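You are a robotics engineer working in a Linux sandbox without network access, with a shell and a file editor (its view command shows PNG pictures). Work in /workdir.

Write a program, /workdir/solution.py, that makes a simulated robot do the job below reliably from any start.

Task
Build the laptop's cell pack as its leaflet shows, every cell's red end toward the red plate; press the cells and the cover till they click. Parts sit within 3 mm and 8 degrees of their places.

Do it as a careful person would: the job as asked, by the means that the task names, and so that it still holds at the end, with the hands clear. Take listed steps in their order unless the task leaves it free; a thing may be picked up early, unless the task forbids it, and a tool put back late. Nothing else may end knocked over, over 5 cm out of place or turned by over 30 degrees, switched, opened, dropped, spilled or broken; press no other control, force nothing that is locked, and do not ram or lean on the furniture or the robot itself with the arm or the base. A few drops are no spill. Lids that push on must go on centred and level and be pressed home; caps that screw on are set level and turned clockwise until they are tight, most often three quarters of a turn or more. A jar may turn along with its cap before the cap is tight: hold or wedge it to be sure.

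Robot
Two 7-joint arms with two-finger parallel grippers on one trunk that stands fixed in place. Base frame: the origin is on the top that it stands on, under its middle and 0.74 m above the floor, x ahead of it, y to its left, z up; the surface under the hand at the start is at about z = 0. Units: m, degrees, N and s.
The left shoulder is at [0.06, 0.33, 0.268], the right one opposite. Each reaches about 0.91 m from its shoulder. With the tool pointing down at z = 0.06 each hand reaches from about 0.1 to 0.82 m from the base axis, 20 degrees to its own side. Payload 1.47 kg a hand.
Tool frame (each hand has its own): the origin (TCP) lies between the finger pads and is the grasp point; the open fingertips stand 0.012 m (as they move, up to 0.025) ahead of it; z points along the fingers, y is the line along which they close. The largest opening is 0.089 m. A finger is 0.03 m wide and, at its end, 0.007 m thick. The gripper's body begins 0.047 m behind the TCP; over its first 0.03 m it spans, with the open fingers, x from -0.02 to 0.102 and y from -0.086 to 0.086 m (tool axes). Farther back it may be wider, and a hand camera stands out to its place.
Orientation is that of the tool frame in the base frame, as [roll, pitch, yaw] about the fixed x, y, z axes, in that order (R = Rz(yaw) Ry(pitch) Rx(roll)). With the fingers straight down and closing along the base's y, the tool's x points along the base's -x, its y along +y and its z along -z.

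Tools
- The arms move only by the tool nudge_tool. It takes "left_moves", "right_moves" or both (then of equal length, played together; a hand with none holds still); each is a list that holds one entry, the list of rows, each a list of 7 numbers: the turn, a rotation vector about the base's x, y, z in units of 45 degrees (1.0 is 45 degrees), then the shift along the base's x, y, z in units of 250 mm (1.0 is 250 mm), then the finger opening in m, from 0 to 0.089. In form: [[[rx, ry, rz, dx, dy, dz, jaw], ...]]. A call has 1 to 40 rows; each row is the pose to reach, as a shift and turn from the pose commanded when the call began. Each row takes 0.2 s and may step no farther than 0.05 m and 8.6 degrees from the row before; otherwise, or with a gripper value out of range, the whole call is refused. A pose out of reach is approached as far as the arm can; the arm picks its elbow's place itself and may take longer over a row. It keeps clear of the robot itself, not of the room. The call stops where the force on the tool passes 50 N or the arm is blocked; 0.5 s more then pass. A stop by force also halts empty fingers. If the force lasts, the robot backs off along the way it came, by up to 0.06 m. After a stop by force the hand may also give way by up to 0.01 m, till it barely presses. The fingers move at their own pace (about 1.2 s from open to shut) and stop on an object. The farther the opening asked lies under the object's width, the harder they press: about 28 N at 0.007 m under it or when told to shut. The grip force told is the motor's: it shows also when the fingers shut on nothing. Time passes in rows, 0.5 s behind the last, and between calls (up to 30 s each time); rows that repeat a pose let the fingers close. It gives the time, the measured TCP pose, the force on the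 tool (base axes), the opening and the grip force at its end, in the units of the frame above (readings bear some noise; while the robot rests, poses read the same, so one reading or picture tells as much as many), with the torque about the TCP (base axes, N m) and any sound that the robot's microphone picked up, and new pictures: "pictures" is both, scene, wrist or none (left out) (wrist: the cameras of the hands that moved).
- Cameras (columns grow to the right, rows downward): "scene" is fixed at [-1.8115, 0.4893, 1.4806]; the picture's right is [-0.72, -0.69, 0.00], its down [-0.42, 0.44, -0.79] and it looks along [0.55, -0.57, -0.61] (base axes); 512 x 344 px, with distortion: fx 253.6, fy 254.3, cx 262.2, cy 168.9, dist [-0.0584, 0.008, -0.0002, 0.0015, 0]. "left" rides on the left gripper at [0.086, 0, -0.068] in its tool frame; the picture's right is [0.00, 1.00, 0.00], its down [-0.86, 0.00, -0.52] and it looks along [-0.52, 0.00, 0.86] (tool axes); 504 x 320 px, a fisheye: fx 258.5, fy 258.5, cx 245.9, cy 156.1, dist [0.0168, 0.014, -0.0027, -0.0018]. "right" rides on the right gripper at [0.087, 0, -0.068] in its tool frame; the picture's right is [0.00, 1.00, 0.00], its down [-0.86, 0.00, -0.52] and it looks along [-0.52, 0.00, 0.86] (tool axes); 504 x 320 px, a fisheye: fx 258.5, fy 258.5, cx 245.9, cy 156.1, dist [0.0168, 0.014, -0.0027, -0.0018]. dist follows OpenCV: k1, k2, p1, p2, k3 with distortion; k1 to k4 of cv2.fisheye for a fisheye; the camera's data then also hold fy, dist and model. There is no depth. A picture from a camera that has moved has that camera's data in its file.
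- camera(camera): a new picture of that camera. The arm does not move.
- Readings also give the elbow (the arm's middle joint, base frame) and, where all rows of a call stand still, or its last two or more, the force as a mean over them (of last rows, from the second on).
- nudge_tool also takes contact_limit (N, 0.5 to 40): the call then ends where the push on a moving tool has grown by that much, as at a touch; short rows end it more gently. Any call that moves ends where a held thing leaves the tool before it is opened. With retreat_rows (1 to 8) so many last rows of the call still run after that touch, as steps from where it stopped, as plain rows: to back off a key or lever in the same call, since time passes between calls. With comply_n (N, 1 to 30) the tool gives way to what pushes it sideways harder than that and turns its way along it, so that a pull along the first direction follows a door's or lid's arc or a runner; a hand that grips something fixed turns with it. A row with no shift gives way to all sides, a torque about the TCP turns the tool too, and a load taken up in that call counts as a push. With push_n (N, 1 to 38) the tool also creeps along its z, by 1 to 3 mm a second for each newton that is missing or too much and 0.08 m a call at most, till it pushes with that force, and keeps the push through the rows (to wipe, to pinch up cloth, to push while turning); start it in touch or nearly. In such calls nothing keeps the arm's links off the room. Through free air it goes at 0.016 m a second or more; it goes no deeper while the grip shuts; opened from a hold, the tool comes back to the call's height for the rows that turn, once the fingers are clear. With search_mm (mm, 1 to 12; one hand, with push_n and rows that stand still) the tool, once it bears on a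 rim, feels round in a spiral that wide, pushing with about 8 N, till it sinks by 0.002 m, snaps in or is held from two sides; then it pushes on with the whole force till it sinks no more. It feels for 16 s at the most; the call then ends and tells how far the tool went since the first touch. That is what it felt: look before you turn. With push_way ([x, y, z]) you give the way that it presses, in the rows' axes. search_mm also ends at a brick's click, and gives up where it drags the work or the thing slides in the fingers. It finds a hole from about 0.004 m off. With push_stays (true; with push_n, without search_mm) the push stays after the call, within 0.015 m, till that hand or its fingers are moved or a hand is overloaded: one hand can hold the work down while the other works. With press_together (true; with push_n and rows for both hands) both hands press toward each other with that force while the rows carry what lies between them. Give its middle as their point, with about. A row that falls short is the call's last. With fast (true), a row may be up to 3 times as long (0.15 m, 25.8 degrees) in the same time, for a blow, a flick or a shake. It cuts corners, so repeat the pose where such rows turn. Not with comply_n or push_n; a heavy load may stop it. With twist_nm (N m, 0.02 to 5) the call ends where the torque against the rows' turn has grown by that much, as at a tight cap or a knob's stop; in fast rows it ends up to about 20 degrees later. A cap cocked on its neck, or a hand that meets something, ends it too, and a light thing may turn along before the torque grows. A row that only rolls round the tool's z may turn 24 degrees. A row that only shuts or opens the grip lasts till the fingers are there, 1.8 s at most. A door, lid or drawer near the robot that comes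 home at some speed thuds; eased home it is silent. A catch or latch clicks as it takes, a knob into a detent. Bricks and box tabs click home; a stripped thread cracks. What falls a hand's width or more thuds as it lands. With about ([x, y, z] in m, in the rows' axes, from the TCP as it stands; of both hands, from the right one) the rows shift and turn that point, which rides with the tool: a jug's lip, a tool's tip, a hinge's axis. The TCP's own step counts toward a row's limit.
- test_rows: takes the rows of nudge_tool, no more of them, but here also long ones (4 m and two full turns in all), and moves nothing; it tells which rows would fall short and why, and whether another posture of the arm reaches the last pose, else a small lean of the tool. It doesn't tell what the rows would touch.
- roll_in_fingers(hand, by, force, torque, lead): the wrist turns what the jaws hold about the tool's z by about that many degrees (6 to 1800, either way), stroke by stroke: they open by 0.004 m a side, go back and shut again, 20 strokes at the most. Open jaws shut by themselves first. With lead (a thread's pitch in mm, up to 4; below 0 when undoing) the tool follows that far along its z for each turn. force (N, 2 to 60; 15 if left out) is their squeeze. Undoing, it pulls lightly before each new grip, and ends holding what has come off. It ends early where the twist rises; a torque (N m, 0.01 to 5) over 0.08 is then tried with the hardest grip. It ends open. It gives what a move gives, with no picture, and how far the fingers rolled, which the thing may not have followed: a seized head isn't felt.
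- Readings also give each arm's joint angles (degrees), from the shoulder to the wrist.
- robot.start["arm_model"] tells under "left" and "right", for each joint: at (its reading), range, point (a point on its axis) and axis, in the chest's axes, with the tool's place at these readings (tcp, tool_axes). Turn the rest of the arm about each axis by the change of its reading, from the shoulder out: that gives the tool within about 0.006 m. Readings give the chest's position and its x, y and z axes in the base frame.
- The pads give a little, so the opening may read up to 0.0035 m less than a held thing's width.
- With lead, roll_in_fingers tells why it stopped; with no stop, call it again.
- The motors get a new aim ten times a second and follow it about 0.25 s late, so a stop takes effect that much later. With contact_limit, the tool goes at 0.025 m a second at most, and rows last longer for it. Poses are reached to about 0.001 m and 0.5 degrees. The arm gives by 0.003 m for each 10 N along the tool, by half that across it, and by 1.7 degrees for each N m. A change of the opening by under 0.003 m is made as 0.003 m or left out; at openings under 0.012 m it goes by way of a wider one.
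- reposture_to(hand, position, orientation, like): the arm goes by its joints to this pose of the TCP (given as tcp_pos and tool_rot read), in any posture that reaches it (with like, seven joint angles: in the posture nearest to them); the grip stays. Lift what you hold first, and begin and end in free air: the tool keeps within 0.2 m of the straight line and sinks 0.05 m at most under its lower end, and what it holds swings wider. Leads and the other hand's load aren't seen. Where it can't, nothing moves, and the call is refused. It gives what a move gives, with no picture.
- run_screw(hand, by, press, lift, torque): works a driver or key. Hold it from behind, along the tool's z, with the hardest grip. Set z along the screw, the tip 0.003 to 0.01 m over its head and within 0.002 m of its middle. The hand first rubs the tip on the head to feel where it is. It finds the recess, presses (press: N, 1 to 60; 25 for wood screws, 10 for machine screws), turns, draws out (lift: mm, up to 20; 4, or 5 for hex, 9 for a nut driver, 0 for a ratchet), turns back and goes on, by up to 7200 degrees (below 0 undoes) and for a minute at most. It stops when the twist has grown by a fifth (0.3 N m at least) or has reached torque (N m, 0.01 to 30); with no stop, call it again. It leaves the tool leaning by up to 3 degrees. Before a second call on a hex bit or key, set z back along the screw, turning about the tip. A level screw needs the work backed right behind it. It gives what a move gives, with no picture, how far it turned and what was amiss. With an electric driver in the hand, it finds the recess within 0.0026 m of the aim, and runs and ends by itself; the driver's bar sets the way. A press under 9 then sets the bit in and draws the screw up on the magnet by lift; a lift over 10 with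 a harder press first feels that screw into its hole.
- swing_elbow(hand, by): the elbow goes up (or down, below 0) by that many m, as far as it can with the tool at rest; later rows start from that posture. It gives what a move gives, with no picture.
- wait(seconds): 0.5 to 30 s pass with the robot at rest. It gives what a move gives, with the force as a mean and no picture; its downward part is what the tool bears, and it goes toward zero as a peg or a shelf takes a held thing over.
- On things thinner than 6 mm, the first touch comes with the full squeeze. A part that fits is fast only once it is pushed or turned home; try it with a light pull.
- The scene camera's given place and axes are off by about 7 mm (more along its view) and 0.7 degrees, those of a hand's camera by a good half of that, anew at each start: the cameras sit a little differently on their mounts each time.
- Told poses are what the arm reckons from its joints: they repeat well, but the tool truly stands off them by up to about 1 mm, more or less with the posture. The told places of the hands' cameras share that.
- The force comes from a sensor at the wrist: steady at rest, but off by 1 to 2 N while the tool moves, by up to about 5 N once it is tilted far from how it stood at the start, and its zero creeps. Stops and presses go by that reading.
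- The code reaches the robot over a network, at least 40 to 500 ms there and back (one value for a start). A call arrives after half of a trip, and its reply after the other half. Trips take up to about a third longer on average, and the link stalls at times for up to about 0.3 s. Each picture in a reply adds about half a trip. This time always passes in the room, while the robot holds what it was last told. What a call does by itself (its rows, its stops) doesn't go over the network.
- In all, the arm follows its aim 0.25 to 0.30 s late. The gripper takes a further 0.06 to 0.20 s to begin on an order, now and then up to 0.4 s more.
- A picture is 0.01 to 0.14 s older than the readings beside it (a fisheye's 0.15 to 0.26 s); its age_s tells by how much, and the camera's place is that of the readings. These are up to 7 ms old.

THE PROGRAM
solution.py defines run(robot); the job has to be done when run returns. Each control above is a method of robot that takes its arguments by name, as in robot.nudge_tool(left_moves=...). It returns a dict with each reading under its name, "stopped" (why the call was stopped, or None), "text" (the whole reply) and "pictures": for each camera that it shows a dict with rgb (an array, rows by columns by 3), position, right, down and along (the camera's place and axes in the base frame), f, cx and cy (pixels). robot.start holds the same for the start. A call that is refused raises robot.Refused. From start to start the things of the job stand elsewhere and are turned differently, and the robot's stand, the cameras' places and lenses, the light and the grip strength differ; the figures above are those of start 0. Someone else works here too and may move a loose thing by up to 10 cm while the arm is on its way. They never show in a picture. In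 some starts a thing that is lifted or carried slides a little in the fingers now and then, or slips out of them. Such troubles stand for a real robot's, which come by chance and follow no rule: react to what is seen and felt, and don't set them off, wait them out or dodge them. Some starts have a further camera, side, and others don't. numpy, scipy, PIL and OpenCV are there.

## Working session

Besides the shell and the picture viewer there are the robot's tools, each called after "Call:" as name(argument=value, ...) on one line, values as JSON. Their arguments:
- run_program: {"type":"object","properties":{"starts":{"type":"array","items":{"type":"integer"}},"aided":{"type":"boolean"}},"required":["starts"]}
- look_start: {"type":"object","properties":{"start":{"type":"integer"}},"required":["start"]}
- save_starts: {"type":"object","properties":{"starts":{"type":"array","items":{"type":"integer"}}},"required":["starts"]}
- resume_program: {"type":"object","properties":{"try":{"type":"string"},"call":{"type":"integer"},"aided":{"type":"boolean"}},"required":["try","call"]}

Start 0 reads:
time_s: 0.0
left_tcp_pos: [0.3415, 0.1916, 0.3431]
left_tool_rot: [-180.0, 0.1, 179.9]
left_force: [0.0, 0.0, 0.0]
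left_moment: [0.0, 0.0, 0.0]
left_finger_gap: 0.0888
left_grasp_force: 0.1
left_joint angles: [62.7, -36.7, -25.4, 126.7, -14.9, 87.3, -137.5]
left_elbow: [0.0171, 0.4621, 0.5312]
right_tcp_pos: [0.448, -0.1166, 0.2675]
right_tool_rot: [-180.0, 0.0, -180.0]
right_force: [0.0, 0.0, 0.0]
right_moment: [0.0, 0.0, 0.0]
right_finger_gap: 0.0888
right_grasp_force: 0.1
right_joint angles: [37.0, -6.5, -7.8, 117.5, -1.0, 69.0, -150.4]
right_elbow: [0.0789, -0.3248, 0.5651]
chest position: [0.0001, -0.0, 0.268]
chest axes: [[1.0, -0.0004, 0.0], [0.0004, 1.0, 0.0], [0.0, 0.0, 1.0]]
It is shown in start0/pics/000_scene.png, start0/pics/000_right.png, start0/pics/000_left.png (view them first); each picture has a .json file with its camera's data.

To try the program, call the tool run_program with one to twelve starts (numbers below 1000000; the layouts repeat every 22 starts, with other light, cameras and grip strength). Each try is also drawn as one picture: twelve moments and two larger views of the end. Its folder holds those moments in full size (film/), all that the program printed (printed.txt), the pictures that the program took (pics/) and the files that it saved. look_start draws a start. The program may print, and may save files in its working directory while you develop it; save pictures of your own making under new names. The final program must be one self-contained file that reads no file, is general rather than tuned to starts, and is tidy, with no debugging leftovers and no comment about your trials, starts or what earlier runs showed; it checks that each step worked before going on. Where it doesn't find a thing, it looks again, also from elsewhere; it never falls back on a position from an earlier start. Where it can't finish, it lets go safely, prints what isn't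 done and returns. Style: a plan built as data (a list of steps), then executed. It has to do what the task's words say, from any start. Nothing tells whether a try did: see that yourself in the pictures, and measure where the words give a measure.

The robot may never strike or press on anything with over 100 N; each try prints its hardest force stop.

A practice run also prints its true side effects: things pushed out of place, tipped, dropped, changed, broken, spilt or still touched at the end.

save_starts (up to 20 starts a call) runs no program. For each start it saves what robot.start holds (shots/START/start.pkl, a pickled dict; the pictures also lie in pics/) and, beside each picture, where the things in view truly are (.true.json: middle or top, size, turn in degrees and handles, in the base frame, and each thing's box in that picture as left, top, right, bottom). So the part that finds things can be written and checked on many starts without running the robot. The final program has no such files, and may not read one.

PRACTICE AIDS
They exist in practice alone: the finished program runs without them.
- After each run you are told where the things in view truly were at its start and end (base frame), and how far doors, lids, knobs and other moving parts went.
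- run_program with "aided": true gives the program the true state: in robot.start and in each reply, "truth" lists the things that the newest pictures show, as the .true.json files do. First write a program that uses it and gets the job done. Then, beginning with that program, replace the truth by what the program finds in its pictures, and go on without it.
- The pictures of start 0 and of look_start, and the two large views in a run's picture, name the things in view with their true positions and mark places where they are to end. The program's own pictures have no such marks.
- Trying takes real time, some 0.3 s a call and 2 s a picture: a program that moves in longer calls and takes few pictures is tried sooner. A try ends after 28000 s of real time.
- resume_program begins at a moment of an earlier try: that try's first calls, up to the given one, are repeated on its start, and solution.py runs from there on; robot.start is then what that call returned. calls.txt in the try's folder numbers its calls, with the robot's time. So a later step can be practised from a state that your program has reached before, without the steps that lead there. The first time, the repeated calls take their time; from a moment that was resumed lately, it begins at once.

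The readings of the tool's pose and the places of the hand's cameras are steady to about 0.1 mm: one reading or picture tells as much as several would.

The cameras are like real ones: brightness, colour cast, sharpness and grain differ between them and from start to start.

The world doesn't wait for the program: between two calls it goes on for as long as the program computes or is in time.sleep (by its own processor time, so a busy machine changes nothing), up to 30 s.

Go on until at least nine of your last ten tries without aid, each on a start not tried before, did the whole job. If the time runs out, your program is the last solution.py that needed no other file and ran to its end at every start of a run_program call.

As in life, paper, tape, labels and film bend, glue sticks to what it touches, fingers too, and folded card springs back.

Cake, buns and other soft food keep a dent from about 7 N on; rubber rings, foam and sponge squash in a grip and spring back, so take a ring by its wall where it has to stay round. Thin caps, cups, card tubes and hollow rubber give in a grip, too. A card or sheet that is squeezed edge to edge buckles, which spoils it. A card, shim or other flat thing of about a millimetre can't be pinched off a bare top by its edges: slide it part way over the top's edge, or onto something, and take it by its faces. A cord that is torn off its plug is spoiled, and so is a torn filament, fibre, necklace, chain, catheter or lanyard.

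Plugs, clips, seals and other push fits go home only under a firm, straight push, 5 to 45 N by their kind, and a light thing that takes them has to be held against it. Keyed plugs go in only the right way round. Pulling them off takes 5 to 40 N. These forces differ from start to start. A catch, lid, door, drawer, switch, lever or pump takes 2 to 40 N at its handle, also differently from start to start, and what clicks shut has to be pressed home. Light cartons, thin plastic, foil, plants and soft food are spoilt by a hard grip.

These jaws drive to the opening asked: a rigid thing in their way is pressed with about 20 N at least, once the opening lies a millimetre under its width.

```bash
cd /workdir; ls -laR . | head -50; cat start0/pics/*.json; nproc; python3 -V
```

```text
.:
total 16
drwxr-xr-x  4 agent agent 4096 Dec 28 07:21 .
drwxr-xr-x 22 root  root  4096 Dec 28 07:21 ..
drwxr-xr-x  2 agent agent 4096 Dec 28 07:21 pics
drwxr-xr-x  3 agent agent 4096 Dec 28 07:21 start0

./pics:
total 8
drwxr-xr-x 2 agent agent 4096 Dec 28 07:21 .
drwxr-xr-x 4 agent agent 4096 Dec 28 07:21 ..

./start0:
total 12
drwxr-xr-x 3 agent agent 4096 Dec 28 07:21 .
drwxr-xr-x 4 agent agent 4096 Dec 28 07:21 ..
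drwxr-xr-x 2 agent agent 4096 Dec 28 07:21 pics

./start0/pics:
total 760
drwxr-xr-x 2 agent agent   4096 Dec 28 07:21 .
drwxr-xr-x 3 agent agent   4096 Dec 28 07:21 ..
-rw-r--r-- 1 agent agent    272 Jan  1  1970 000_left.json
-rw-r--r-- 1 agent agent 222294 Jan  1  1970 000_left.png
-rw-r--r-- 1 agent agent    274 Jan  1  1970 000_right.json
-rw-r--r-- 1 agent agent 265214 Jan  1  1970 000_right.png
-rw-r--r-- 1 agent agent    276 Jan  1  1970 000_scene.json
-rw-r--r-- 1 agent agent 263405 Jan  1  1970 000_scene.png
{"position": [0.2538, 0.1922, 0.4118], "right": [0.0002, 1.0, -0.0007], "down": [0.8552, 0.0003, 0.5185], "along": [0.5185, -0.0007, -0.8552], "f": 258.5, "cx": 245.9, "cy": 156.1, "fy": 258.5, "dist": [0.0168, 0.014, -0.0027, -0.0018], "model": "fisheye", "age_s": 0.208}{"position": [0.3615, -0.1163, 0.3358], "right": [-0.0018, 1.0, -0.0014], "down": [0.8555, 0.0023, 0.5178], "along": [0.5178, -0.0003, -0.8555], "f": 258.5, "cx": 245.9, "cy": 156.1, "fy": 258.5, "dist": [0.0168, 0.014, -0.0027, -0.0018], "model": "fisheye", "age_s": 0.218}{"position": [-1.8115, 0.4893, 1.4806], "right": [-0.7224, -0.6915, 0.0], "down": [-0.4231, 0.442, -0.791], "along": [0.5469, -0.5714, -0.6119], "f": 253.6, "cx": 262.2, "cy": 168.9, "fy": 254.3, "dist": [-0.0584, 0.008, -0.0002, 0.0015, 0], "model": "radial", "age_s": 0.116}2
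Python 3.13.15
```

View /workdir/start0/pics/000_scene.png

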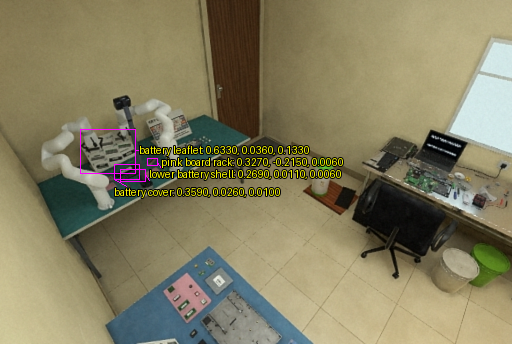

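View /workdir/start0/pics/000_right.png

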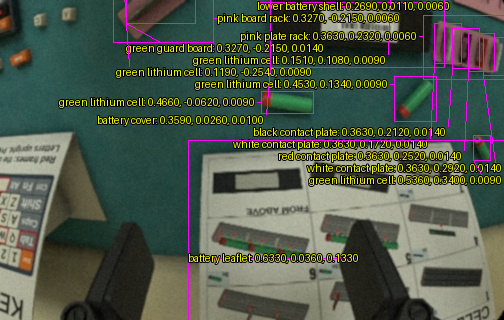

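View /workdir/start0/pics/000_left.png

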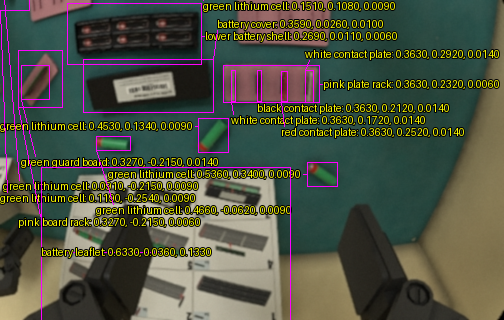

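Call:
save_starts(starts=[0,1,2,3,4,5,6,7,8,9,10,11,12,13,14,15,16,17,18,19])

```text
shots/0: start.pkl, pics/000_scene.true.json, pics/000_right.true.json, pics/000_left.true.json
shots/1: start.pkl, pics/000_scene.true.json, pics/000_right.true.json, pics/000_left.true.json, pics/000_side.true.json
shots/2: start.pkl, pics/000_scene.true.json, pics/000_right.true.json, pics/000_left.true.json, pics/000_side.true.json
shots/3: start.pkl, pics/000_scene.true.json, pics/000_right.true.json, pics/000_left.true.json
shots/4: start.pkl, pics/000_scene.true.json, pics/000_right.true.json, pics/000_left.true.json, pics/000_side.true.json
shots/5: start.pkl, pics/000_scene.true.json, pics/000_right.true.json, pics/000_left.true.json
shots/6: start.pkl, pics/000_scene.true.json, pics/000_right.true.json, pics/000_left.true.json
shots/7: start.pkl, pics/000_scene.true.json, pics/000_right.true.json, pics/000_left.true.json
shots/8: start.pkl, pics/000_scene.true.json, pics/000_right.true.json, pics/000_left.true.json, pics/000_side.true.json
shots/9: start.pkl, pics/000_scene.true.json, pics/000_right.true.json, pics/000_left.true.json, pics/000_side.true.json
shots/10: start.pkl, pics/000_scene.true.json, pics/000_right.true.json, pics/000_left.true.json
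shots/11: start.pkl, pics/000_scene.true.json, pics/000_right.true.json, pics/000_left.true.json, pics/000_side.true.json
shots/12: start.pkl, pics/000_scene.true.json, pics/000_right.true.json, pics/000_left.true.json
shots/13: start.pkl, pics/000_scene.true.json, pics/000_right.true.json, pics/000_left.true.json, pics/000_side.true.json
shots/14: start.pkl, pics/000_scene.true.json, pics/000_right.true.json, pics/000_left.true.json, pics/000_side.true.json
shots/15: start.pkl, pics/000_scene.true.json, pics/000_right.true.json, pics/000_left.true.json
shots/16: start.pkl, pics/000_scene.true.json, pics/000_right.true.json, pics/000_left.true.json
shots/17: start.pkl, pics/000_scene.true.json, pics/000_right.true.json, pics/000_left.true.json, pics/000_side.true.json
shots/18: start.pkl, pics/000_scene.true.json, pics/000_right.true.json, pics/000_left.true.json
shots/19: start.pkl, pics/000_scene.true.json, pics/000_right.true.json, pics/000_left.true.json, pics/000_side.true.json
```

```bash
cd /workdir; ls -R shots | head -40; cat shots/0/pics/*left*.true.json
```

```text
shots:
0
1
10
11
12
13
14
15
16
17
18
19
2
3
4
5
6
7
8
9

shots/0:
pics
start.pkl

shots/0/pics:
000_left.json
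000_left.png
000_left.true.json
000_right.json
000_right.png
000_right.true.json
000_scene.json
000_scene.png
000_scene.true.json

shots/1:
pics
start.pkl
{"time_s": 0.0, "things": [{"name": "lower battery shell", "centre": [0.269, 0.011, 0.006], "size": [0.218, 0.058, 0.012], "yaw": -93.0, "tilt": 0, "foot_top_z": [0.0, 0.012], "box": [67, 3, 201, 64]}, {"name": "black contact plate", "centre": [0.363, 0.212, 0.014], "size": [0.003, 0.047, 0.018], "yaw": -90.0, "tilt": 0, "foot_top_z": [0.005, 0.023], "box": [257, 70, 261, 101]}, {"name": "white contact plate", "centre": [0.363, 0.292, 0.014], "size": [0.003, 0.047, 0.018], "yaw": -90.0, "tilt": 0, "foot_top_z": [0.005, 0.023], "box": [305, 70, 313, 102]}, {"name": "white contact plate", "centre": [0.363, 0.172, 0.014], "size": [0.003, 0.047, 0.018], "yaw": -90.0, "tilt": 0, "foot_top_z": [0.005, 0.023], "box": [231, 70, 235, 101]}, {"name": "red contact plate", "centre": [0.363, 0.252, 0.014], "size": [0.003, 0.047, 0.018], "yaw": -90.0, "tilt": 0, "foot_top_z": [0.005, 0.023], "box": [281, 71, 287, 101]}, {"name": "green guard board", "centre": [0.327, -0.215, 0.014], "size": [0.096, 0.002, 0.018], "yaw": -58.0, "tilt": 0, "foot_top_z": [0.005, 0.023], "box": [21, 65, 49, 99]}, {"name": "green lithium cell", "centre": [0.536, 0.34, 0.009], "size": [0.065, 0.018, 0.018], "yaw": -125.0, "tilt": 0, "foot_top_z": [0.0, 0.018], "box": [307, 162, 337, 186]}, {"name": "green lithium cell", "centre": [0.151, 0.108, 0.009], "size": [0.065, 0.018, 0.018], "yaw": 179.0, "tilt": 0, "foot_top_z": [0.0, 0.018], "box": [174, -72, 199, -27]}, {"name": "green lithium cell", "centre": [0.453, 0.134, 0.009], "size": [0.065, 0.018, 0.018], "yaw": -39.0, "tilt": 0, "foot_top_z": [0.0, 0.018], "box": [198, 118, 228, 152]}, {"name": "green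 lithium cell", "centre": [0.091, -0.215, 0.009], "size": [0.065, 0.018, 0.018], "yaw": -35.0, "tilt": 68, "foot_top_z": [-0.003, 0.021], "box": [3, -62, 35, -14]}, {"name": "green lithium cell", "centre": [0.119, -0.254, 0.009], "size": [0.065, 0.018, 0.018], "yaw": 2.0, "tilt": 87, "foot_top_z": [0.0, 0.019], "box": [-15, -47, 29, 10]}, {"name": "green lithium cell", "centre": [0.466, -0.062, 0.009], "size": [0.065, 0.018, 0.018], "yaw": -98.0, "tilt": 0, "foot_top_z": [0.0, 0.018], "box": [96, 136, 130, 150]}, {"name": "battery cover", "centre": [0.359, 0.026, 0.01], "size": [0.218, 0.058, 0.02], "yaw": -87.0, "tilt": 0, "foot_top_z": [0.0, 0.02], "box": [83, 59, 213, 112]}, {"name": "battery leaflet", "centre": [0.633, 0.036, 0.133], "size": [0.42, 0.193, 0.265], "yaw": -87.0, "tilt": 0, "foot_top_z": [0.0, 0.265], "box": [41, 167, 290, 342]}, {"name": "pink board rack", "centre": [0.327, -0.215, 0.006], "size": [0.12, 0.044, 0.011], "yaw": -58.0, "tilt": 0, "foot_top_z": [0.0, 0.011], "box": [18, 50, 62, 107]}, {"name": "pink plate rack", "centre": [0.363, 0.232, 0.006], "size": [0.15, 0.06, 0.011], "yaw": -90.0, "tilt": 0, "foot_top_z": [0.0, 0.011], "box": [223, 65, 319, 102]}]}
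```

Call:
save_starts(starts=[20,21,22,23])

```text
shots/20: start.pkl, pics/000_scene.true.json, pics/000_right.true.json, pics/000_left.true.json
shots/21: start.pkl, pics/000_scene.true.json, pics/000_right.true.json, pics/000_left.true.json, pics/000_side.true.json
shots/22: start.pkl, pics/000_scene.true.json, pics/000_right.true.json, pics/000_left.true.json
shots/23: start.pkl, pics/000_scene.true.json, pics/000_right.true.json, pics/000_left.true.json
```

```bash
cd /workdir; mkdir -p tools tmp; cat > tools/dump.py <<'E'
import json,glob,pickle,sys
for s in range(24):
    try: st=pickle.load(open(f'shots/{s}/start.pkl','rb'))
    except Exception as e: print(e); continue
    th={}
    for f in glob.glob(f'shots/{s}/pics/*.true.json'):
        for t in json.load(open(f))['things']:
            th[(t['name'],tuple(t['centre']))]=t
    print('==',s,st['left_tcp_pos'],st['right_tcp_pos'],list(st['pictures']))
    for k in sorted(th):
        t=th[k]; print('   ',t['name'],t['centre'],t['size'],t['yaw'],t['tilt'],{a:b for a,b in t.items() if a not in('name','centre','size','yaw','tilt','box','foot_top_z')} or '')
E
python3 tools/dump.py > tmp/dump.txt; head -120 tmp/dump.txt; python3 -c "
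import pickle
st=pickle.load(open('shots/0/start.pkl','rb'))
for k,v in st.items():
    if k!='pictures': print(k,v)
print({k:(v if k!='rgb' else v.shape) for k,v in st['pictures']['left'].items()})
"
```

```text
== 0 [0.3415, 0.1916, 0.3431] [0.448, -0.1166, 0.2675] ['scene', 'right', 'left']
    battery cover [0.359, 0.026, 0.01] [0.218, 0.058, 0.02] -87.0 0 
    battery leaflet [0.633, 0.036, 0.133] [0.42, 0.193, 0.265] -87.0 0 
    black contact plate [0.363, 0.212, 0.014] [0.003, 0.047, 0.018] -90.0 0 
    green guard board [0.327, -0.215, 0.014] [0.096, 0.002, 0.018] -58.0 0 
    green lithium cell [0.091, -0.215, 0.009] [0.065, 0.018, 0.018] -35.0 68 
    green lithium cell [0.119, -0.254, 0.009] [0.065, 0.018, 0.018] 2.0 87 
    green lithium cell [0.151, 0.108, 0.009] [0.065, 0.018, 0.018] 179.0 0 
    green lithium cell [0.453, 0.134, 0.009] [0.065, 0.018, 0.018] -39.0 0 
    green lithium cell [0.466, -0.062, 0.009] [0.065, 0.018, 0.018] -98.0 0 
    green lithium cell [0.536, 0.34, 0.009] [0.065, 0.018, 0.018] -125.0 0 
    lower battery shell [0.269, 0.011, 0.006] [0.218, 0.058, 0.012] -93.0 0 
    pink board rack [0.327, -0.215, 0.006] [0.12, 0.044, 0.011] -58.0 0 
    pink plate rack [0.363, 0.232, 0.006] [0.15, 0.06, 0.011] -90.0 0 
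    red contact plate [0.363, 0.252, 0.014] [0.003, 0.047, 0.018] -90.0 0 
    white contact plate [0.363, 0.172, 0.014] [0.003, 0.047, 0.018] -90.0 0 
    white contact plate [0.363, 0.292, 0.014] [0.003, 0.047, 0.018] -90.0 0 
== 1 [0.418, 0.1988, 0.2462] [0.3751, -0.1123, 0.3171] ['scene', 'right', 'left', 'side']
    battery cover [0.449, 0.079, 0.01] [0.218, 0.058, 0.02] -90.0 0 
    black contact plate [0.36, 0.18, 0.014] [0.003, 0.047, 0.018] -97.0 0 
    green guard board [0.349, -0.245, 0.014] [0.096, 0.002, 0.018] -78.0 0 
    green lithium cell [0.157, -0.013, 0.009] [0.065, 0.018, 0.018] -117.0 0 
    green lithium cell [0.191, -0.291, 0.012] [0.065, 0.018, 0.018] -49.0 5 
    green lithium cell [0.227, 0.359, 0.009] [0.065, 0.018, 0.018] 107.0 0 
    green lithium cell [0.435, -0.134, 0.009] [0.065, 0.018, 0.018] -164.0 0 
    green lithium cell [0.437, -0.231, 0.009] [0.065, 0.018, 0.018] 29.0 0 
    green lithium cell [0.515, 0.198, 0.009] [0.065, 0.018, 0.018] 109.0 0 
    lower battery shell [0.275, -0.031, 0.006] [0.218, 0.058, 0.012] -97.0 0 
    pink board rack [0.349, -0.245, 0.006] [0.12, 0.044, 0.011] -78.0 0 
    pink cell rest [0.258, 0.2, 0.004] [0.14, 0.08, 0.008] -90.0 0 
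    pink plate rack [0.363, 0.2, 0.006] [0.15, 0.06, 0.011] -97.0 0 
    red contact plate [0.365, 0.22, 0.014] [0.003, 0.047, 0.018] -97.0 0 
    white contact plate [0.355, 0.14, 0.014] [0.003, 0.047, 0.018] -97.0 0 
    white contact plate [0.37, 0.259, 0.014] [0.003, 0.047, 0.018] -97.0 0 
== 2 [0.3896, 0.5313, 0.3275] [0.4631, 0.0098, 0.33] ['scene', 'right', 'left', 'side']
    battery cover [0.466, 0.07, 0.01] [0.218, 0.058, 0.02] -94.0 0 
    black contact plate [0.358, 0.498, 0.014] [0.003, 0.047, 0.018] -87.0 0 
    green guard board [0.354, 0.102, 0.014] [0.096, 0.002, 0.018] -98.0 0 
    green lithium cell [0.143, 0.151, 0.009] [0.065, 0.018, 0.018] -124.0 0 
    green lithium cell [0.17, 0.54, 0.009] [0.065, 0.018, 0.018] -18.0 0 
    green lithium cell [0.226, 0.229, 0.009] [0.065, 0.018, 0.018] -5.0 37 
    green lithium cell [0.337, 0.224, 0.009] [0.065, 0.018, 0.018] 17.0 0 
    green lithium cell [0.457, 0.525, 0.009] [0.065, 0.018, 0.018] -18.0 0 
    green lithium cell [0.481, 0.331, 0.009] [0.065, 0.018, 0.018] -65.0 0 
    lower battery shell [0.213, 0.35, 0.006] [0.218, 0.058, 0.012] -98.0 0 
    pink board rack [0.354, 0.102, 0.006] [0.12, 0.044, 0.011] -98.0 0 
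    pink cell rest [0.258, 0.55, 0.004] [0.14, 0.08, 0.008] -90.0 0 
    pink plate rack [0.357, 0.518, 0.006] [0.15, 0.06, 0.011] -87.0 0 
    red contact plate [0.356, 0.538, 0.014] [0.003, 0.047, 0.018] -87.0 0 
    white contact plate [0.354, 0.578, 0.014] [0.003, 0.047, 0.018] -87.0 0 
    white contact plate [0.36, 0.458, 0.014] [0.003, 0.047, 0.018] -87.0 0 
== 3 [0.4162, 0.3754, 0.3228] [0.5116, -0.0586, 0.342] ['scene', 'right', 'left']
    battery cover [0.311, 0.039, 0.01] [0.218, 0.058, 0.02] -88.0 0 
    battery leaflet [0.612, -0.089, 0.133] [0.42, 0.193, 0.265] -94.0 0 
    black contact plate [0.373, 0.241, 0.014] [0.003, 0.047, 0.018] -71.0 0 
    green guard board [0.427, -0.135, 0.014] [0.096, 0.002, 0.018] -90.0 0 
    green lithium cell [0.154, -0.186, 0.009] [0.065, 0.018, 0.018] 16.0 0 
    green lithium cell [0.232, 0.372, 0.009] [0.065, 0.018, 0.018] -26.0 0 
    green lithium cell [0.35, -0.202, 0.009] [0.065, 0.018, 0.018] -20.0 0 
    green lithium cell [0.421, -0.312, 0.009] [0.065, 0.018, 0.018] -95.0 0 
    green lithium cell [0.436, 0.004, 0.009] [0.065, 0.018, 0.018] -153.0 0 
    green lithium cell [0.493, 0.265, 0.009] [0.065, 0.018, 0.018] 88.0 0 
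    lower battery shell [0.164, 0.032, 0.006] [0.218, 0.058, 0.012] -114.0 0 
    pink board rack [0.427, -0.135, 0.006] [0.12, 0.044, 0.011] -90.0 0 
    pink plate rack [0.367, 0.26, 0.006] [0.15, 0.06, 0.011] -71.0 0 
    red contact plate [0.361, 0.279, 0.014] [0.003, 0.047, 0.018] -71.0 0 
    white contact plate [0.348, 0.317, 0.014] [0.003, 0.047, 0.018] -71.0 0 
    white contact plate [0.386, 0.203, 0.014] [0.003, 0.047, 0.018] -71.0 0 
== 4 [0.0686, 0.7302, 0.2906] [0.4608, 0.0408, 0.2418] ['scene', 'right', 'left', 'side']
    battery cover [0.366, 0.332, 0.01] [0.218, 0.058, 0.02] -96.0 0 
    battery leaflet [0.624, 0.249, 0.133] [0.42, 0.193, 0.265] -101.0 0 
    black contact plate [0.356, 0.544, 0.014] [0.003, 0.047, 0.018] -96.0 0 
    green guard board [0.401, 0.124, 0.014] [0.096, 0.002, 0.018] -117.0 0 
    green lithium cell [0.106, 0.013, 0.009] [0.065, 0.018, 0.018] 119.0 0 
    green lithium cell [0.156, 0.136, 0.009] [0.065, 0.018, 0.018] -167.0 0 
    green lithium cell [0.163, 0.457, 0.009] [0.065, 0.018, 0.018] 62.0 0 
    green lithium cell [0.166, 0.23, 0.009] [0.065, 0.018, 0.018] 117.0 0 
    green lithium cell [0.444, 0.378, 0.009] [0.065, 0.018, 0.018] 71.0 0 
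    green lithium cell [0.521, 0.517, 0.009] [0.065, 0.018, 0.018] -151.0 0 
    letter y keycap [0.326, -0.052, 0.006] [0.018, 0.018, 0.011] 80.0 0 
    lower battery shell [0.257, 0.334, 0.006] [0.218, 0.058, 0.012] -81.0 0 
    pink board rack [0.401, 0.124, 0.006] [0.12, 0.044, 0.011] -117.0 0 
    red contact plate [0.36, 0.584, 0.014] [0.003, 0.047, 0.018] -96.0 0 
    white contact plate [0.352, 0.505, 0.014] [0.003, 0.047, 0.018] -96.0 0 
    white contact plate [0.364, 0.624, 0.014] [0.003, 0.047, 0.018] -96.0 0 
== 5 [0.4249, 0.1827, 0.2355] [0.3602, -0.1534, 0.3275] ['scene', 'right', 'left']
    battery cover [0.438, -0.083, 0.01] [0.218, 0.058, 0.02] -112.0 0 
    black contact plate [0.407, 0.144, 0.014] [0.003, 0.047, 0.018] -81.0 0 
    green guard board [0.362, -0.296, 0.014] [0.096, 0.002, 0.018] -95.0 0 
    green lithium cell [0.055, 0.165, 0.009] [0.065, 0.018, 0.018] 57.0 0 
    green lithium cell [0.162, 0.201, 0.009] [0.065, 0.018, 0.018] -51.0 0 
    green lithium cell [0.19, -0.022, 0.009] [0.065, 0.018, 0.018] -178.0 0 
    green lithium cell [0.21, -0.367, 0.012] [0.065, 0.018, 0.018] 157.0 11 
    green lithium cell [0.362, 0.071, 0.009] [0.065, 0.018, 0.018] -116.0 124 
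    green lithium cell [0.466, -0.306, 0.009] [0.065, 0.018, 0.018] 137.0 0 
    lower battery shell [0.303, -0.094, 0.006] [0.218, 0.058, 0.012] -97.0 0 
    pink board rack [0.362, -0.296, 0.006] [0.12, 0.044, 0.011] -95.0 0 
    pink cell rest [0.258, 0.15, 0.004] [0.14, 0.08, 0.008] -90.0 0 
    pink plate rack [0.403, 0.164, 0.006] [0.15, 0.06, 0.011] -81.0 0 
    red contact plate [0.4, 0.183, 0.014] [0.003, 0.047, 0.018] -81.0 0 
    white contact plate [0.393, 0.223, 0.014] [0.003, 0.047, 0.018] -81.0 0 
    white contact plate [0.413, 0.104, 0.014] [0.003, 0.047, 0.018] -81.0 0 
== 6 [0.0693, 0.7304, 0.235] [0.5505, 0.0079, 0.2472] ['scene', 'right', 'left']
    battery cover [0.331, 0.33, 0.01] [0.218, 0.058, 0.02] -74.0 0 
    black contact plate [0.367, 0.559, 0.014] [0.003, 0.047, 0.018] -112.0 0 
    enter keycap [0.369, -0.163, 0.006] [0.042, 0.018, 0.011] -84.0 0 
    green guard board [0.38, 0.072, 0.014] [0.096, 0.002, 0.018] -89.0 0 
    green lithium cell [0.139, 0.526, 0.014] [0.065, 0.018, 0.018] -26.0 1 
    green lithium cell [0.162, 0.003, 0.009] [0.065, 0.018, 0.018] -56.0 0 
    green lithium cell [0.169, 0.158, 0.009] [0.065, 0.018, 0.018] -116.0 0 
    green lithium cell [0.219, 0.705, 0.009] [0.065, 0.018, 0.018] -104.0 0 
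    green lithium cell [0.41, 0.172, 0.009] [0.065, 0.018, 0.018] -11.0 0 
    green lithium cell [0.446, 0.415, 0.009] [0.065, 0.018, 0.018] -168.0 0 
    letter y keycap [0.326, -0.052, 0.006] [0.018, 0.018, 0.011] 80.0 0 
    lower battery shell [0.197, 0.356, 0.006] [0.218, 0.058, 0.012] -100.0 0 
    pink board rack [0.38, 0.072, 0.006] [0.12, 0.044, 0.011] -89.0 0 
    pink cell rest [0.161, 0.571, 0.004] [0.14, 0.08, 0.008] -116.0 0 
    red contact plate [0.382, 0.596, 0.014] [0.003, 0.047, 0.018] -112.0 0 
    white contact plate [0.397, 0.633, 0.014] [0.003, 0.047, 0.018] -112.0 0 
== 7 [0.3705, 0.1271, 0.3326] [0.4174, -0.2001, 0.315] ['scene', 'right', 'left']
stopped None
text time_s: 0.0
left_tcp_pos: [0.3415, 0.1916, 0.3431]
left_tool_rot: [-180.0, 0.1, 179.9]
left_force: [0.0, 0.0, 0.0]
left_moment: [0.0, 0.0, 0.0]
left_finger_gap: 0.0888
left_grasp_force: 0.1
left_joint angles: [62.7, -36.7, -25.4, 126.7, -14.9, 87.3, -137.5]
left_elbow: [0.0171, 0.4621, 0.5312]
right_tcp_pos: [0.448, -0.1166, 0.2675]
right_tool_rot: [-180.0, 0.0, -180.0]
right_force: [0.0, 0.0, 0.0]
right_moment: [0.0, 0.0, 0.0]
right_finger_gap: 0.0888
right_grasp_force: 0.1
right_joint angles: [37.0, -6.5, -7.8, 117.5, -1.0, 69.0, -150.4]
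right_elbow: [0.0789, -0.3248, 0.5651]
chest position: [0.0001, -0.0, 0.268]
chest axes: [[1.0, -0.0004, 0.0], [0.0004, 1.0, 0.0], [0.0, 0.0, 1.0]]
time_s 0.0
left_tcp_pos [0.3415, 0.1916, 0.3431]
left_tool_rot [-180.0, 0.1, 179.9]
left_force [0.0, 0.0, 0.0]
left_moment [0.0, 0.0, 0.0]
left_finger_gap 0.0888
left_grasp_force 0.1
left_joint angles [62.7, -36.7, -25.4, 126.7, -14.9, 87.3, -137.5]
left_elbow [0.0171, 0.4621, 0.5312]
right_tcp_pos [0.448, -0.1166, 0.2675]
right_tool_rot [-180.0, 0.0, -180.0]
right_force [0.0, 0.0, 0.0]
right_moment [0.0, 0.0, 0.0]
right_finger_gap 0.0888
right_grasp_force 0.1
right_joint angles [37.0, -6.5, -7.8, 117.5, -1.0, 69.0, -150.4]
right_elbow [0.0789, -0.3248, 0.5651]
chest position [0.0001, -0.0, 0.268]
chest axes [[1.0, -0.0004, 0.0], [0.0004, 1.0, 0.0], [0.0, 0.0, 1.0]]
arm_model {'left': {'at': [62.72, -36.69, -25.43, 126.71, -14.92, 87.28, -137.54], 'range': [[-175.0, 175.0], [-116.0, 118.0], [-175.0, 175.0], [-3.0, 181.0], [-175.0, 175.0], [-95.0, 178.0], [-175.0, 175.0]], 'point': [[0.06, 0.33, 0.0], [0.06, 0.33, 0.0], [-0.0202, 0.4856, 0.235], [0.0172, 0.4621, 0.2633], [0.2853, 0.243, 0.3221], [0.2853, 0.243, 0.3221], [0.3413, 0.1916, 0.2251]], 'axis': [[0.0, 0.0, -1.0], [0.8887, 0.4584, 0.0], [0.2739, -0.531, -0.8019], [0.6448, 0.72, -0.2565], [-0.7358, 0.6756, 0.0468], [0.6764, 0.7366, 0.0007], [-0.0009, -0.0001, 1.0]], 'slides': [False, False, False, False, False, False, False], 'tcp': [0.3415, 0.1916, 0.0753], 'tool_axes': [[-1.0, 0.0017, -0.0009], [0.0017, 1.0, 0.0001], [0.0009, 0.0001, -1.0]]}, 'right': {'at': [37.05, -6.5, -7.81, 117.48, -0.95, 68.95, -150.38], 'range': [[-175.0, 175.0], [-116.0, 118.0], [-175.0, 175.0], [-3.0, 181.0], [-175.0, 175.0], [-95.0, 178.0], [-175.0, 175.0]], 'point': [[0.06, -0.33, 0.0], [0.06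, -0.33, 0.0], [0.0335, -0.35, 0.2912], [0.0791, -0.3245, 0.297], [0.3818, -0.1539, 0.2464], [0.3818, -0.1539, 0.2464], [0.4478, -0.1163, 0.1494]], 'axis': [[0.0, 0.0, 1.0], [-0.6025, 0.7981, 0.0], [-0.0904, -0.0682, 0.9936], [-0.4892, 0.8721, 0.0154], [0.8113, 0.4614, -0.359], [-0.4944, 0.8692, -0.0001], [0.0002, 0.0, -1.0]], 'slides': [False, False, False, False, False, False, False], 'tcp': [0.4479, -0.1163, -0.0004], 'tool_axes': [[-1.0, -0.0002, -0.0002], [-0.0002, 1.0, 0.0], [0.0002, 0.0, -1.0]]}}
{'position': array([0.2538, 0.1922, 0.4118]), 'right': array([ 2.e-04,  1.e+00, -7.e-04]), 'down': array([8.552e-01, 3.000e-04, 5.185e-01]), 'along': array([ 5.185e-01, -7.000e-04, -8.552e-01]), 'f': 258.5, 'cx': 245.9, 'cy': 156.1, 'fy': 258.5, 'dist': array([ 0.0168,  0.014 , -0.0027, -0.0018]), 'model': 'fisheye', 'age_s': 0.208, 'rgb': (320, 504, 3)}
```

```bash
cd /workdir; sed -n 120,420p tmp/dump.txt | grep -v -e "contact plate" -e keycap -e "guard board"
```

```text
== 7 [0.3705, 0.1271, 0.3326] [0.4174, -0.2001, 0.315] ['scene', 'right', 'left']
    battery cover [0.437, -0.041, 0.01] [0.218, 0.058, 0.02] 89.0 0 
    battery leaflet [0.618, -0.088, 0.133] [0.42, 0.193, 0.265] -97.0 0 
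    green lithium cell [0.091, -0.045, 0.009] [0.065, 0.018, 0.018] -140.0 0 
    green lithium cell [0.148, -0.244, 0.009] [0.065, 0.018, 0.018] 94.0 0 
    green lithium cell [0.149, 0.232, 0.009] [0.065, 0.018, 0.018] -88.0 0 
    green lithium cell [0.163, -0.135, 0.009] [0.065, 0.018, 0.018] -64.0 0 
    green lithium cell [0.411, -0.378, 0.009] [0.065, 0.018, 0.018] -29.0 0 
    green lithium cell [0.438, 0.219, 0.009] [0.065, 0.018, 0.018] 99.0 0 
    lower battery shell [0.292, -0.088, 0.006] [0.218, 0.058, 0.012] -62.0 0 
    pink board rack [0.42, -0.252, 0.006] [0.12, 0.044, 0.011] -102.0 0 
    pink plate rack [0.351, 0.17, 0.006] [0.15, 0.06, 0.011] -87.0 0 
== 8 [0.3625, 0.5281, 0.313] [0.4611, 0.0385, 0.2402] ['scene', 'right', 'left', 'side']
    battery cover [0.355, 0.33, 0.01] [0.218, 0.058, 0.02] -88.0 0 
    green lithium cell [0.09, 0.032, 0.009] [0.065, 0.018, 0.018] 123.0 0 
    green lithium cell [0.179, 0.714, 0.009] [0.065, 0.018, 0.018] 97.0 0 
    green lithium cell [0.187, 0.379, 0.009] [0.065, 0.018, 0.018] 92.0 0 
    green lithium cell [0.402, 0.725, 0.009] [0.065, 0.018, 0.018] 75.0 0 
    green lithium cell [0.439, 0.226, 0.009] [0.065, 0.018, 0.018] 136.0 0 
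    green lithium cell [0.537, 0.182, 0.009] [0.065, 0.018, 0.018] 6.0 0 
    lower battery shell [0.269, 0.316, 0.006] [0.218, 0.058, 0.012] -86.0 0 
    pink board rack [0.351, 0.112, 0.006] [0.12, 0.044, 0.011] -92.0 0 
== 9 [0.4404, 0.1405, 0.2688] [0.4338, -0.1615, 0.2731] ['scene', 'right', 'left', 'side']
    battery cover [0.361, -0.071, 0.01] [0.218, 0.058, 0.02] -91.0 0 
    battery leaflet [0.61, -0.02, 0.133] [0.42, 0.193, 0.265] -71.0 0 
    green lithium cell [0.109, -0.191, 0.009] [0.065, 0.018, 0.018] -115.0 0 
    green lithium cell [0.153, 0.108, 0.009] [0.065, 0.018, 0.018] -59.0 0 
    green lithium cell [0.174, -0.209, 0.009] [0.065, 0.018, 0.018] -56.0 0 
    green lithium cell [0.226, -0.36, 0.014] [0.065, 0.018, 0.018] -84.0 8 
    green lithium cell [0.306, 0.298, 0.009] [0.065, 0.018, 0.018] -33.0 16 
    green lithium cell [0.468, 0.298, 0.009] [0.065, 0.018, 0.018] -52.0 0 
    lower battery shell [0.254, -0.062, 0.006] [0.218, 0.058, 0.012] -93.0 0 
    pink board rack [0.352, -0.307, 0.006] [0.12, 0.044, 0.011] -92.0 0 
    pink plate rack [0.38, 0.153, 0.006] [0.15, 0.06, 0.011] -91.0 0 
== 10 [0.387, 0.0599, 0.3366] [0.3867, -0.2544, 0.3284] ['scene', 'right', 'left']
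    battery cover [0.354, -0.183, 0.01] [0.218, 0.058, 0.02] -87.0 0 
    green lithium cell [0.136, -0.118, 0.009] [0.065, 0.018, 0.018] -10.0 0 
    green lithium cell [0.167, -0.474, 0.013] [0.065, 0.018, 0.018] -153.0 11 
    green lithium cell [0.232, 0.032, 0.014] [0.065, 0.018, 0.018] 16.0 7 
    green lithium cell [0.262, -0.182, 0.009] [0.065, 0.018, 0.018] -70.0 0 
    green lithium cell [0.341, 0.227, 0.009] [0.065, 0.018, 0.018] -166.0 0 
    green lithium cell [0.449, -0.338, 0.009] [0.065, 0.018, 0.018] 141.0 0 
    lower battery shell [0.442, -0.153, 0.006] [0.218, 0.058, 0.012] 92.0 0 
    pink board rack [0.348, -0.371, 0.006] [0.12, 0.044, 0.011] -86.0 0 
    pink cell rest [0.254, 0.059, 0.004] [0.14, 0.08, 0.008] -91.0 0 
    pink plate rack [0.42, 0.065, 0.006] [0.15, 0.06, 0.011] -100.0 0 
== 11 [0.4105, 0.2139, 0.2893] [0.3805, -0.0924, 0.3433] ['scene', 'right', 'left', 'side']
    battery cover [0.355, -0.07, 0.01] [0.218, 0.058, 0.02] -88.0 0 
    battery leaflet [0.635, -0.17, 0.133] [0.42, 0.193, 0.265] -79.0 0 
    green lithium cell [0.144, 0.247, 0.009] [0.065, 0.018, 0.018] 19.0 0 
    green lithium cell [0.147, -0.001, 0.009] [0.065, 0.018, 0.018] -73.0 0 
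    green lithium cell [0.161, -0.131, 0.009] [0.065, 0.018, 0.018] 138.0 0 
    green lithium cell [0.421, 0.056, 0.009] [0.065, 0.018, 0.018] 85.0 0 
    green lithium cell [0.436, -0.089, 0.009] [0.065, 0.018, 0.018] 158.0 0 
    green lithium cell [0.466, 0.079, 0.009] [0.065, 0.018, 0.018] 80.0 0 
    lower battery shell [0.267, -0.054, 0.006] [0.218, 0.058, 0.012] -92.0 0 
    pink cell rest [0.258, 0.15, 0.004] [0.14, 0.08, 0.008] -90.0 0 
    pink plate rack [0.373, 0.186, 0.006] [0.15, 0.06, 0.011] -92.0 0 
== 12 [0.4459, 0.1234, 0.2454] [0.4263, -0.18, 0.274] ['scene', 'right', 'left']
    battery cover [0.352, -0.065, 0.01] [0.218, 0.058, 0.02] -88.0 0 
    battery leaflet [0.508, 0.041, 0.133] [0.42, 0.193, 0.265] -89.0 0 
    green lithium cell [0.096, 0.19, 0.009] [0.065, 0.018, 0.018] 86.0 0 
    green lithium cell [0.135, -0.14, 0.009] [0.065, 0.018, 0.018] 17.0 0 
    green lithium cell [0.186, -0.022, 0.009] [0.065, 0.018, 0.018] 96.0 0 
    green lithium cell [0.192, -0.27, 0.013] [0.065, 0.018, 0.018] 172.0 104 
    green lithium cell [0.349, -0.399, 0.009] [0.065, 0.018, 0.018] 15.0 0 
    green lithium cell [0.451, -0.256, 0.009] [0.065, 0.018, 0.018] 83.0 0 
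    lower battery shell [0.267, -0.083, 0.006] [0.218, 0.058, 0.012] -89.0 0 
    pink board rack [0.347, -0.296, 0.006] [0.12, 0.044, 0.011] -72.0 0 
    pink plate rack [0.352, 0.187, 0.006] [0.15, 0.06, 0.011] -88.0 0 
== 13 [0.0686, 0.7305, 0.2597] [0.4569, 0.075, 0.2372] ['scene', 'right', 'left', 'side']
    battery cover [0.349, 0.283, 0.01] [0.218, 0.058, 0.02] -88.0 0 
    battery leaflet [0.624, 0.227, 0.133] [0.42, 0.193, 0.265] -87.0 0 
    green lithium cell [0.082, 0.596, 0.009] [0.065, 0.018, 0.018] -22.0 0 
    green lithium cell [0.098, 0.187, 0.009] [0.065, 0.018, 0.018] 0.0 0 
    green lithium cell [0.146, 0.094, 0.009] [0.065, 0.018, 0.018] 106.0 0 
    green lithium cell [0.165, 0.502, 0.009] [0.065, 0.018, 0.018] 143.0 22 
    green lithium cell [0.447, 0.223, 0.009] [0.065, 0.018, 0.018] 142.0 0 
    green lithium cell [0.464, 0.508, 0.009] [0.065, 0.018, 0.018] -131.0 0 
    lower battery shell [0.22, 0.342, 0.006] [0.218, 0.058, 0.012] -76.0 0 
    pink board rack [0.403, 0.091, 0.006] [0.12, 0.044, 0.011] -118.0 0 
== 14 [0.4213, 0.1907, 0.298] [0.3713, -0.125, 0.3156] ['scene', 'right', 'left', 'side']
    battery cover [0.318, -0.057, 0.01] [0.218, 0.058, 0.02] -72.0 0 
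    green lithium cell [0.115, -0.211, 0.009] [0.065, 0.018, 0.018] 99.0 0 
    green lithium cell [0.169, -0.152, 0.009] [0.065, 0.018, 0.018] -120.0 0 
    green lithium cell [0.198, 0.197, 0.012] [0.065, 0.018, 0.018] -20.0 99 
    green lithium cell [0.223, -0.062, 0.009] [0.065, 0.018, 0.018] 75.0 0 
    green lithium cell [0.374, -0.217, 0.009] [0.065, 0.018, 0.018] -79.0 157 
    green lithium cell [0.458, -0.123, 0.009] [0.065, 0.018, 0.018] -111.0 0 
    lower battery shell [0.148, 0.023, 0.006] [0.218, 0.058, 0.012] 83.0 0 
    pink board rack [0.426, -0.269, 0.006] [0.12, 0.044, 0.011] -76.0 0 
    pink cell rest [0.26, 0.166, 0.004] [0.14, 0.08, 0.008] -90.0 0 
    pink plate rack [0.432, 0.15, 0.006] [0.15, 0.06, 0.011] -100.0 0 
== 15 [0.4184, 0.2742, 0.2915] [0.4565, -0.0755, 0.2371] ['scene', 'right', 'left']
    battery cover [0.329, 0.019, 0.01] [0.218, 0.058, 0.02] -87.0 0 
    battery leaflet [0.594, 0.106, 0.133] [0.42, 0.193, 0.265] -91.0 0 
    green lithium cell [0.055, 0.161, 0.009] [0.065, 0.018, 0.018] -121.0 0 
    green lithium cell [0.163, -0.207, 0.009] [0.065, 0.018, 0.018] -41.0 0 
    green lithium cell [0.244, 0.32, 0.014] [0.065, 0.018, 0.018] -11.0 11 
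    green lithium cell [0.311, -0.305, 0.009] [0.065, 0.018, 0.018] -13.0 0 
    green lithium cell [0.442, 0.078, 0.009] [0.065, 0.018, 0.018] -165.0 0 
    green lithium cell [0.476, -0.159, 0.009] [0.065, 0.018, 0.018] -40.0 0 
    lower battery shell [0.218, 0.01, 0.006] [0.218, 0.058, 0.012] 82.0 0 
    pink board rack [0.36, -0.204, 0.006] [0.12, 0.044, 0.011] -84.0 0 
    pink plate rack [0.386, 0.252, 0.006] [0.15, 0.06, 0.011] -89.0 0 
== 16 [0.4352, 0.47, 0.2616] [0.4633, 0.0016, 0.2944] ['scene', 'right', 'left']
    battery cover [0.369, 0.005, 0.01] [0.218, 0.058, 0.02] -89.0 0 
    battery leaflet [0.625, 0.135, 0.133] [0.42, 0.193, 0.265] -94.0 0 
    green lithium cell [0.158, -0.222, 0.014] [0.065, 0.018, 0.018] 140.0 110 
    green lithium cell [0.35, 0.391, 0.009] [0.065, 0.018, 0.018] 102.0 0 
    green lithium cell [0.433, 0.249, 0.009] [0.065, 0.018, 0.018] 92.0 0 
    green lithium cell [0.446, 0.044, 0.009] [0.065, 0.018, 0.018] 98.0 0 
    green lithium cell [0.453, 0.143, 0.009] [0.065, 0.018, 0.018] 88.0 0 
    green lithium cell [0.506, -0.208, 0.009] [0.065, 0.018, 0.018] -177.0 0 
    lower battery shell [0.162, 0.014, 0.006] [0.218, 0.058, 0.012] -48.0 0 
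    pink cell rest [0.258, 0.25, 0.004] [0.14, 0.08, 0.008] -90.0 0 
    pink plate rack [0.354, 0.238, 0.006] [0.15, 0.06, 0.011] -87.0 0 
== 17 [0.4311, 0.1688, 0.287] [0.423, -0.188, 0.2996] ['scene', 'right', 'left', 'side']
    battery cover [0.363, -0.086, 0.01] [0.218, 0.058, 0.02] -91.0 0 
    battery leaflet [0.632, 0.032, 0.133] [0.42, 0.193, 0.265] -101.0 0 
    green lithium cell [0.154, 0.094, 0.013] [0.065, 0.018, 0.018] 172.0 6 
    green lithium cell [0.162, -0.015, 0.009] [0.065, 0.018, 0.018] 48.0 0 
    green lithium cell [0.225, 0.291, 0.009] [0.065, 0.018, 0.018] 100.0 0 
    green lithium cell [0.281, 0.311, 0.009] [0.065, 0.018, 0.018] 120.0 0 
    green lithium cell [0.442, -0.16, 0.009] [0.065, 0.018, 0.018] 74.0 0 
    green lithium cell [0.506, -0.256, 0.009] [0.065, 0.018, 0.018] 93.0 0 
    lower battery shell [0.269, -0.082, 0.006] [0.218, 0.058, 0.012] -92.0 0 
    pink board rack [0.351, -0.308, 0.006] [0.12, 0.044, 0.011] -96.0 0 
    pink plate rack [0.404, 0.14, 0.006] [0.15, 0.06, 0.011] -94.0 0 
== 18 [0.4277, 0.4772, 0.2559] [0.3901, 0.0362, 0.3193] ['scene', 'right', 'left']
    battery cover [0.352, 0.328, 0.01] [0.218, 0.058, 0.02] -91.0 0 
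    battery leaflet [0.641, 0.34, 0.133] [0.42, 0.193, 0.265] -78.0 0 
    green lithium cell [0.131, 0.005, 0.009] [0.065, 0.018, 0.018] -39.0 0 
    green lithium cell [0.173, 0.331, 0.009] [0.065, 0.018, 0.018] 66.0 0 
    green lithium cell [0.174, 0.589, 0.009] [0.065, 0.018, 0.018] 50.0 0 
    green lithium cell [0.316, 0.718, 0.009] [0.065, 0.018, 0.018] -26.0 0 
    green lithium cell [0.438, 0.395, 0.009] [0.065, 0.018, 0.018] 10.0 0 
    green lithium cell [0.446, 0.193, 0.009] [0.065, 0.018, 0.018] 51.0 0 
    lower battery shell [0.262, 0.33, 0.006] [0.218, 0.058, 0.012] -90.0 0 
    pink cell rest [0.258, 0.55, 0.004] [0.14, 0.08, 0.008] -90.0 0 
    pink plate rack [0.398, 0.542, 0.006] [0.15, 0.06, 0.011] -71.0 0 
== 19 [0.3666, 0.1361, 0.3126] [0.3728, -0.274, 0.3237] ['scene', 'right', 'left', 'side']
    battery cover [0.351, -0.093, 0.01] [0.218, 0.058, 0.02] -88.0 0 
    green lithium cell [0.08, 0.19, 0.009] [0.065, 0.018, 0.018] -40.0 0 
    green lithium cell [0.12, 0.091, 0.009] [0.065, 0.018, 0.018] 103.0 0 
    green lithium cell [0.15, -0.048, 0.009] [0.065, 0.018, 0.018] -135.0 0 
    green lithium cell [0.16, -0.308, 0.009] [0.065, 0.018, 0.018] -106.0 0 
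    green lithium cell [0.449, -0.145, 0.009] [0.065, 0.018, 0.018] 105.0 0 
    green lithium cell [0.458, 0.062, 0.009] [0.065, 0.018, 0.018] -68.0 0 
    lower battery shell [0.266, -0.129, 0.006] [0.218, 0.058, 0.012] -88.0 0 
    pink board rack [0.364, -0.345, 0.006] [0.12, 0.044, 0.011] -71.0 0 
    pink cell rest [0.258, 0.1, 0.004] [0.14, 0.08, 0.008] -90.0 0 
    pink plate rack [0.363, 0.125, 0.006] [0.15, 0.06, 0.011] -94.0 0 
== 20 [0.3736, 0.1171, 0.3034] [0.4247, -0.1835, 0.2798] ['scene', 'right', 'left']
    battery cover [0.359, -0.055, 0.01] [0.218, 0.058, 0.02] -81.0 0 
    battery leaflet [0.636, -0.11, 0.133] [0.42, 0.193, 0.265] -94.0 0 
    green lithium cell [0.072, -0.206, 0.009] [0.065, 0.018, 0.018] 13.0 0 
    green lithium cell [0.263, 0.059, 0.009] [0.065, 0.018, 0.018] 23.0 0 
    green lithium cell [0.444, -0.042, 0.009] [0.065, 0.018, 0.018] 68.0 0 
    green lithium cell [0.457, -0.228, 0.009] [0.065, 0.018, 0.018] -31.0 0 
    green lithium cell [0.461, -0.135, 0.009] [0.065, 0.018, 0.018] -58.0 0 
    green lithium cell [0.524, 0.262, 0.009] [0.065, 0.018, 0.018] 139.0 0 
    lower battery shell [0.212, -0.088, 0.006] [0.218, 0.058, 0.012] -108.0 0 
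    pink board rack [0.356, -0.285, 0.006] [0.12, 0.044, 0.011] -90.0 0 
    pink plate rack [0.431, 0.159, 0.006] [0.15, 0.06, 0.011] -88.0 0 
== 21 [0.4289, 0.174, 0.2364] [0.4106, -0.2145, 0.2791] ['scene', 'right', 'left', 'side']
    battery cover [0.384, -0.067, 0.01] [0.218, 0.058, 0.02] -98.0 0 
    battery leaflet [0.626, 0.043, 0.133] [0.42, 0.193, 0.265] -88.0 0 
    green lithium cell [0.057, 0.155, 0.009] [0.065, 0.018, 0.018] -95.0 0 
    green lithium cell [0.116, -0.236, 0.009] [0.065, 0.018, 0.018] -38.0 0 
    green lithium cell [0.223, 0.313, 0.009] [0.065, 0.018, 0.018] 10.0 0 
    green lithium cell [0.294, -0.384, 0.009] [0.065, 0.018, 0.018] 167.0 0 
    green lithium cell [0.463, 0.041, 0.009] [0.065, 0.018, 0.018] -78.0 0 
    green lithium cell [0.525, -0.269, 0.009] [0.065, 0.018, 0.018] -100.0 0 
    lower battery shell [0.243, -0.075, 0.006] [0.218, 0.058, 0.012] 103.0 0 
    pink board rack [0.367, -0.261, 0.006] [0.12, 0.044, 0.011] -94.0 0 
    pink plate rack [0.381, 0.193, 0.006] [0.15, 0.06, 0.011] -91.0 0 
== 22 [0.4117, 0.3397, 0.2588] [0.3764, -0.1076, 0.3307] ['scene', 'right', 'left']
    battery cover [0.359, 0.026, 0.01] [0.218, 0.058, 0.02] -87.0 0 
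    green lithium cell [0.091, -0.215, 0.009] [0.065, 0.018, 0.018] -35.0 68 
    green lithium cell [0.119, -0.254, 0.009] [0.065, 0.018, 0.018] 2.0 87 
    green lithium cell [0.151, 0.108, 0.009] [0.065, 0.018, 0.018] 179.0 0 
    green lithium cell [0.453, 0.134, 0.009] [0.065, 0.018, 0.018] -39.0 0 
    green lithium cell [0.466, -0.062, 0.009] [0.065, 0.018, 0.018] -98.0 0 
    green lithium cell [0.536, 0.34, 0.009] [0.065, 0.018, 0.018] -125.0 0 
    lower battery shell [0.269, 0.011, 0.006] [0.218, 0.058, 0.012] -93.0 0 
    pink board rack [0.327, -0.215, 0.006] [0.12, 0.044, 0.011] -58.0 0 
    pink cell rest [0.258, 0.25, 0.004] [0.14, 0.08, 0.008] -90.0 0 
    pink plate rack [0.363, 0.232, 0.006] [0.15, 0.06, 0.011] -90.0 0 
== 23 [0.4319, 0.2484, 0.3349] [0.4347, -0.159, 0.2408] ['scene', 'right', 'left']
    battery cover [0.449, 0.079, 0.01] [0.218, 0.058, 0.02] -90.0 0 
    battery leaflet [0.63, -0.067, 0.133] [0.42, 0.193, 0.265] -87.0 0 
    green lithium cell [0.157, -0.013, 0.009] [0.065, 0.018, 0.018] -117.0 0 
    green lithium cell [0.19, -0.291, 0.012] [0.065, 0.018, 0.018] -49.0 5 
    green lithium cell [0.227, 0.359, 0.009] [0.065, 0.018, 0.018] 107.0 0 
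    green lithium cell [0.434, -0.135, 0.009] [0.065, 0.018, 0.018] -164.0 0 
    green lithium cell [0.437, -0.231, 0.009] [0.065, 0.018, 0.018] 29.0 0 
    green lithium cell [0.515, 0.198, 0.009] [0.065, 0.018, 0.018] 109.0 0 
    lower battery shell [0.275, -0.031, 0.006] [0.218, 0.058, 0.012] -97.0 0 
    pink board rack [0.348, -0.245, 0.006] [0.12, 0.044, 0.011] -78.0 0 
    pink plate rack [0.363, 0.2, 0.006] [0.15, 0.06, 0.011] -97.0 0 
```

```bash
cd /workdir; cat > tools/mont.py <<'E'
import sys,cv2,numpy as np
def mont(files,cols,scale,out,rot=False):
    ims=[]
    for f in files:
        im=cv2.imread(f)
        if rot: im=cv2.rotate(im,cv2.ROTATE_180)
        im=cv2.resize(im,None,fx=scale,fy=scale,interpolation=cv2.INTER_CUBIC if scale>=1 else cv2.INTER_AREA)
        cv2.putText(im,f[-28:],(3,12),cv2.FONT_HERSHEY_SIMPLEX,.4,(0,255,255),1)
        ims.append(im)
    h=max(i.shape[0] for i in ims);w=max(i.shape[1] for i in ims)
    rows=(len(ims)+cols-1)//cols
    M=np.zeros((rows*h,cols*w,3),np.uint8)
    for k,i in enumerate(ims): M[k//cols*h:k//cols*h+i.shape[0],k%cols*w:k%cols*w+i.shape[1]]=i
    cv2.imwrite(out,M)
if __name__=='__main__':
    a=sys.argv[1:]
    rot='-r' in a
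    if rot:a.remove('-r')
    mont(a[3:],int(a[1]),float(a[2]),a[0],rot)
E
python3 tools/mont.py -r tmp/m.png 2 1.9 shots/0/pics/000_left.png shots/0/pics/000_right.png shots/3/pics/000_left.png shots/3/pics/000_right.png
```

```text
(no output)
```

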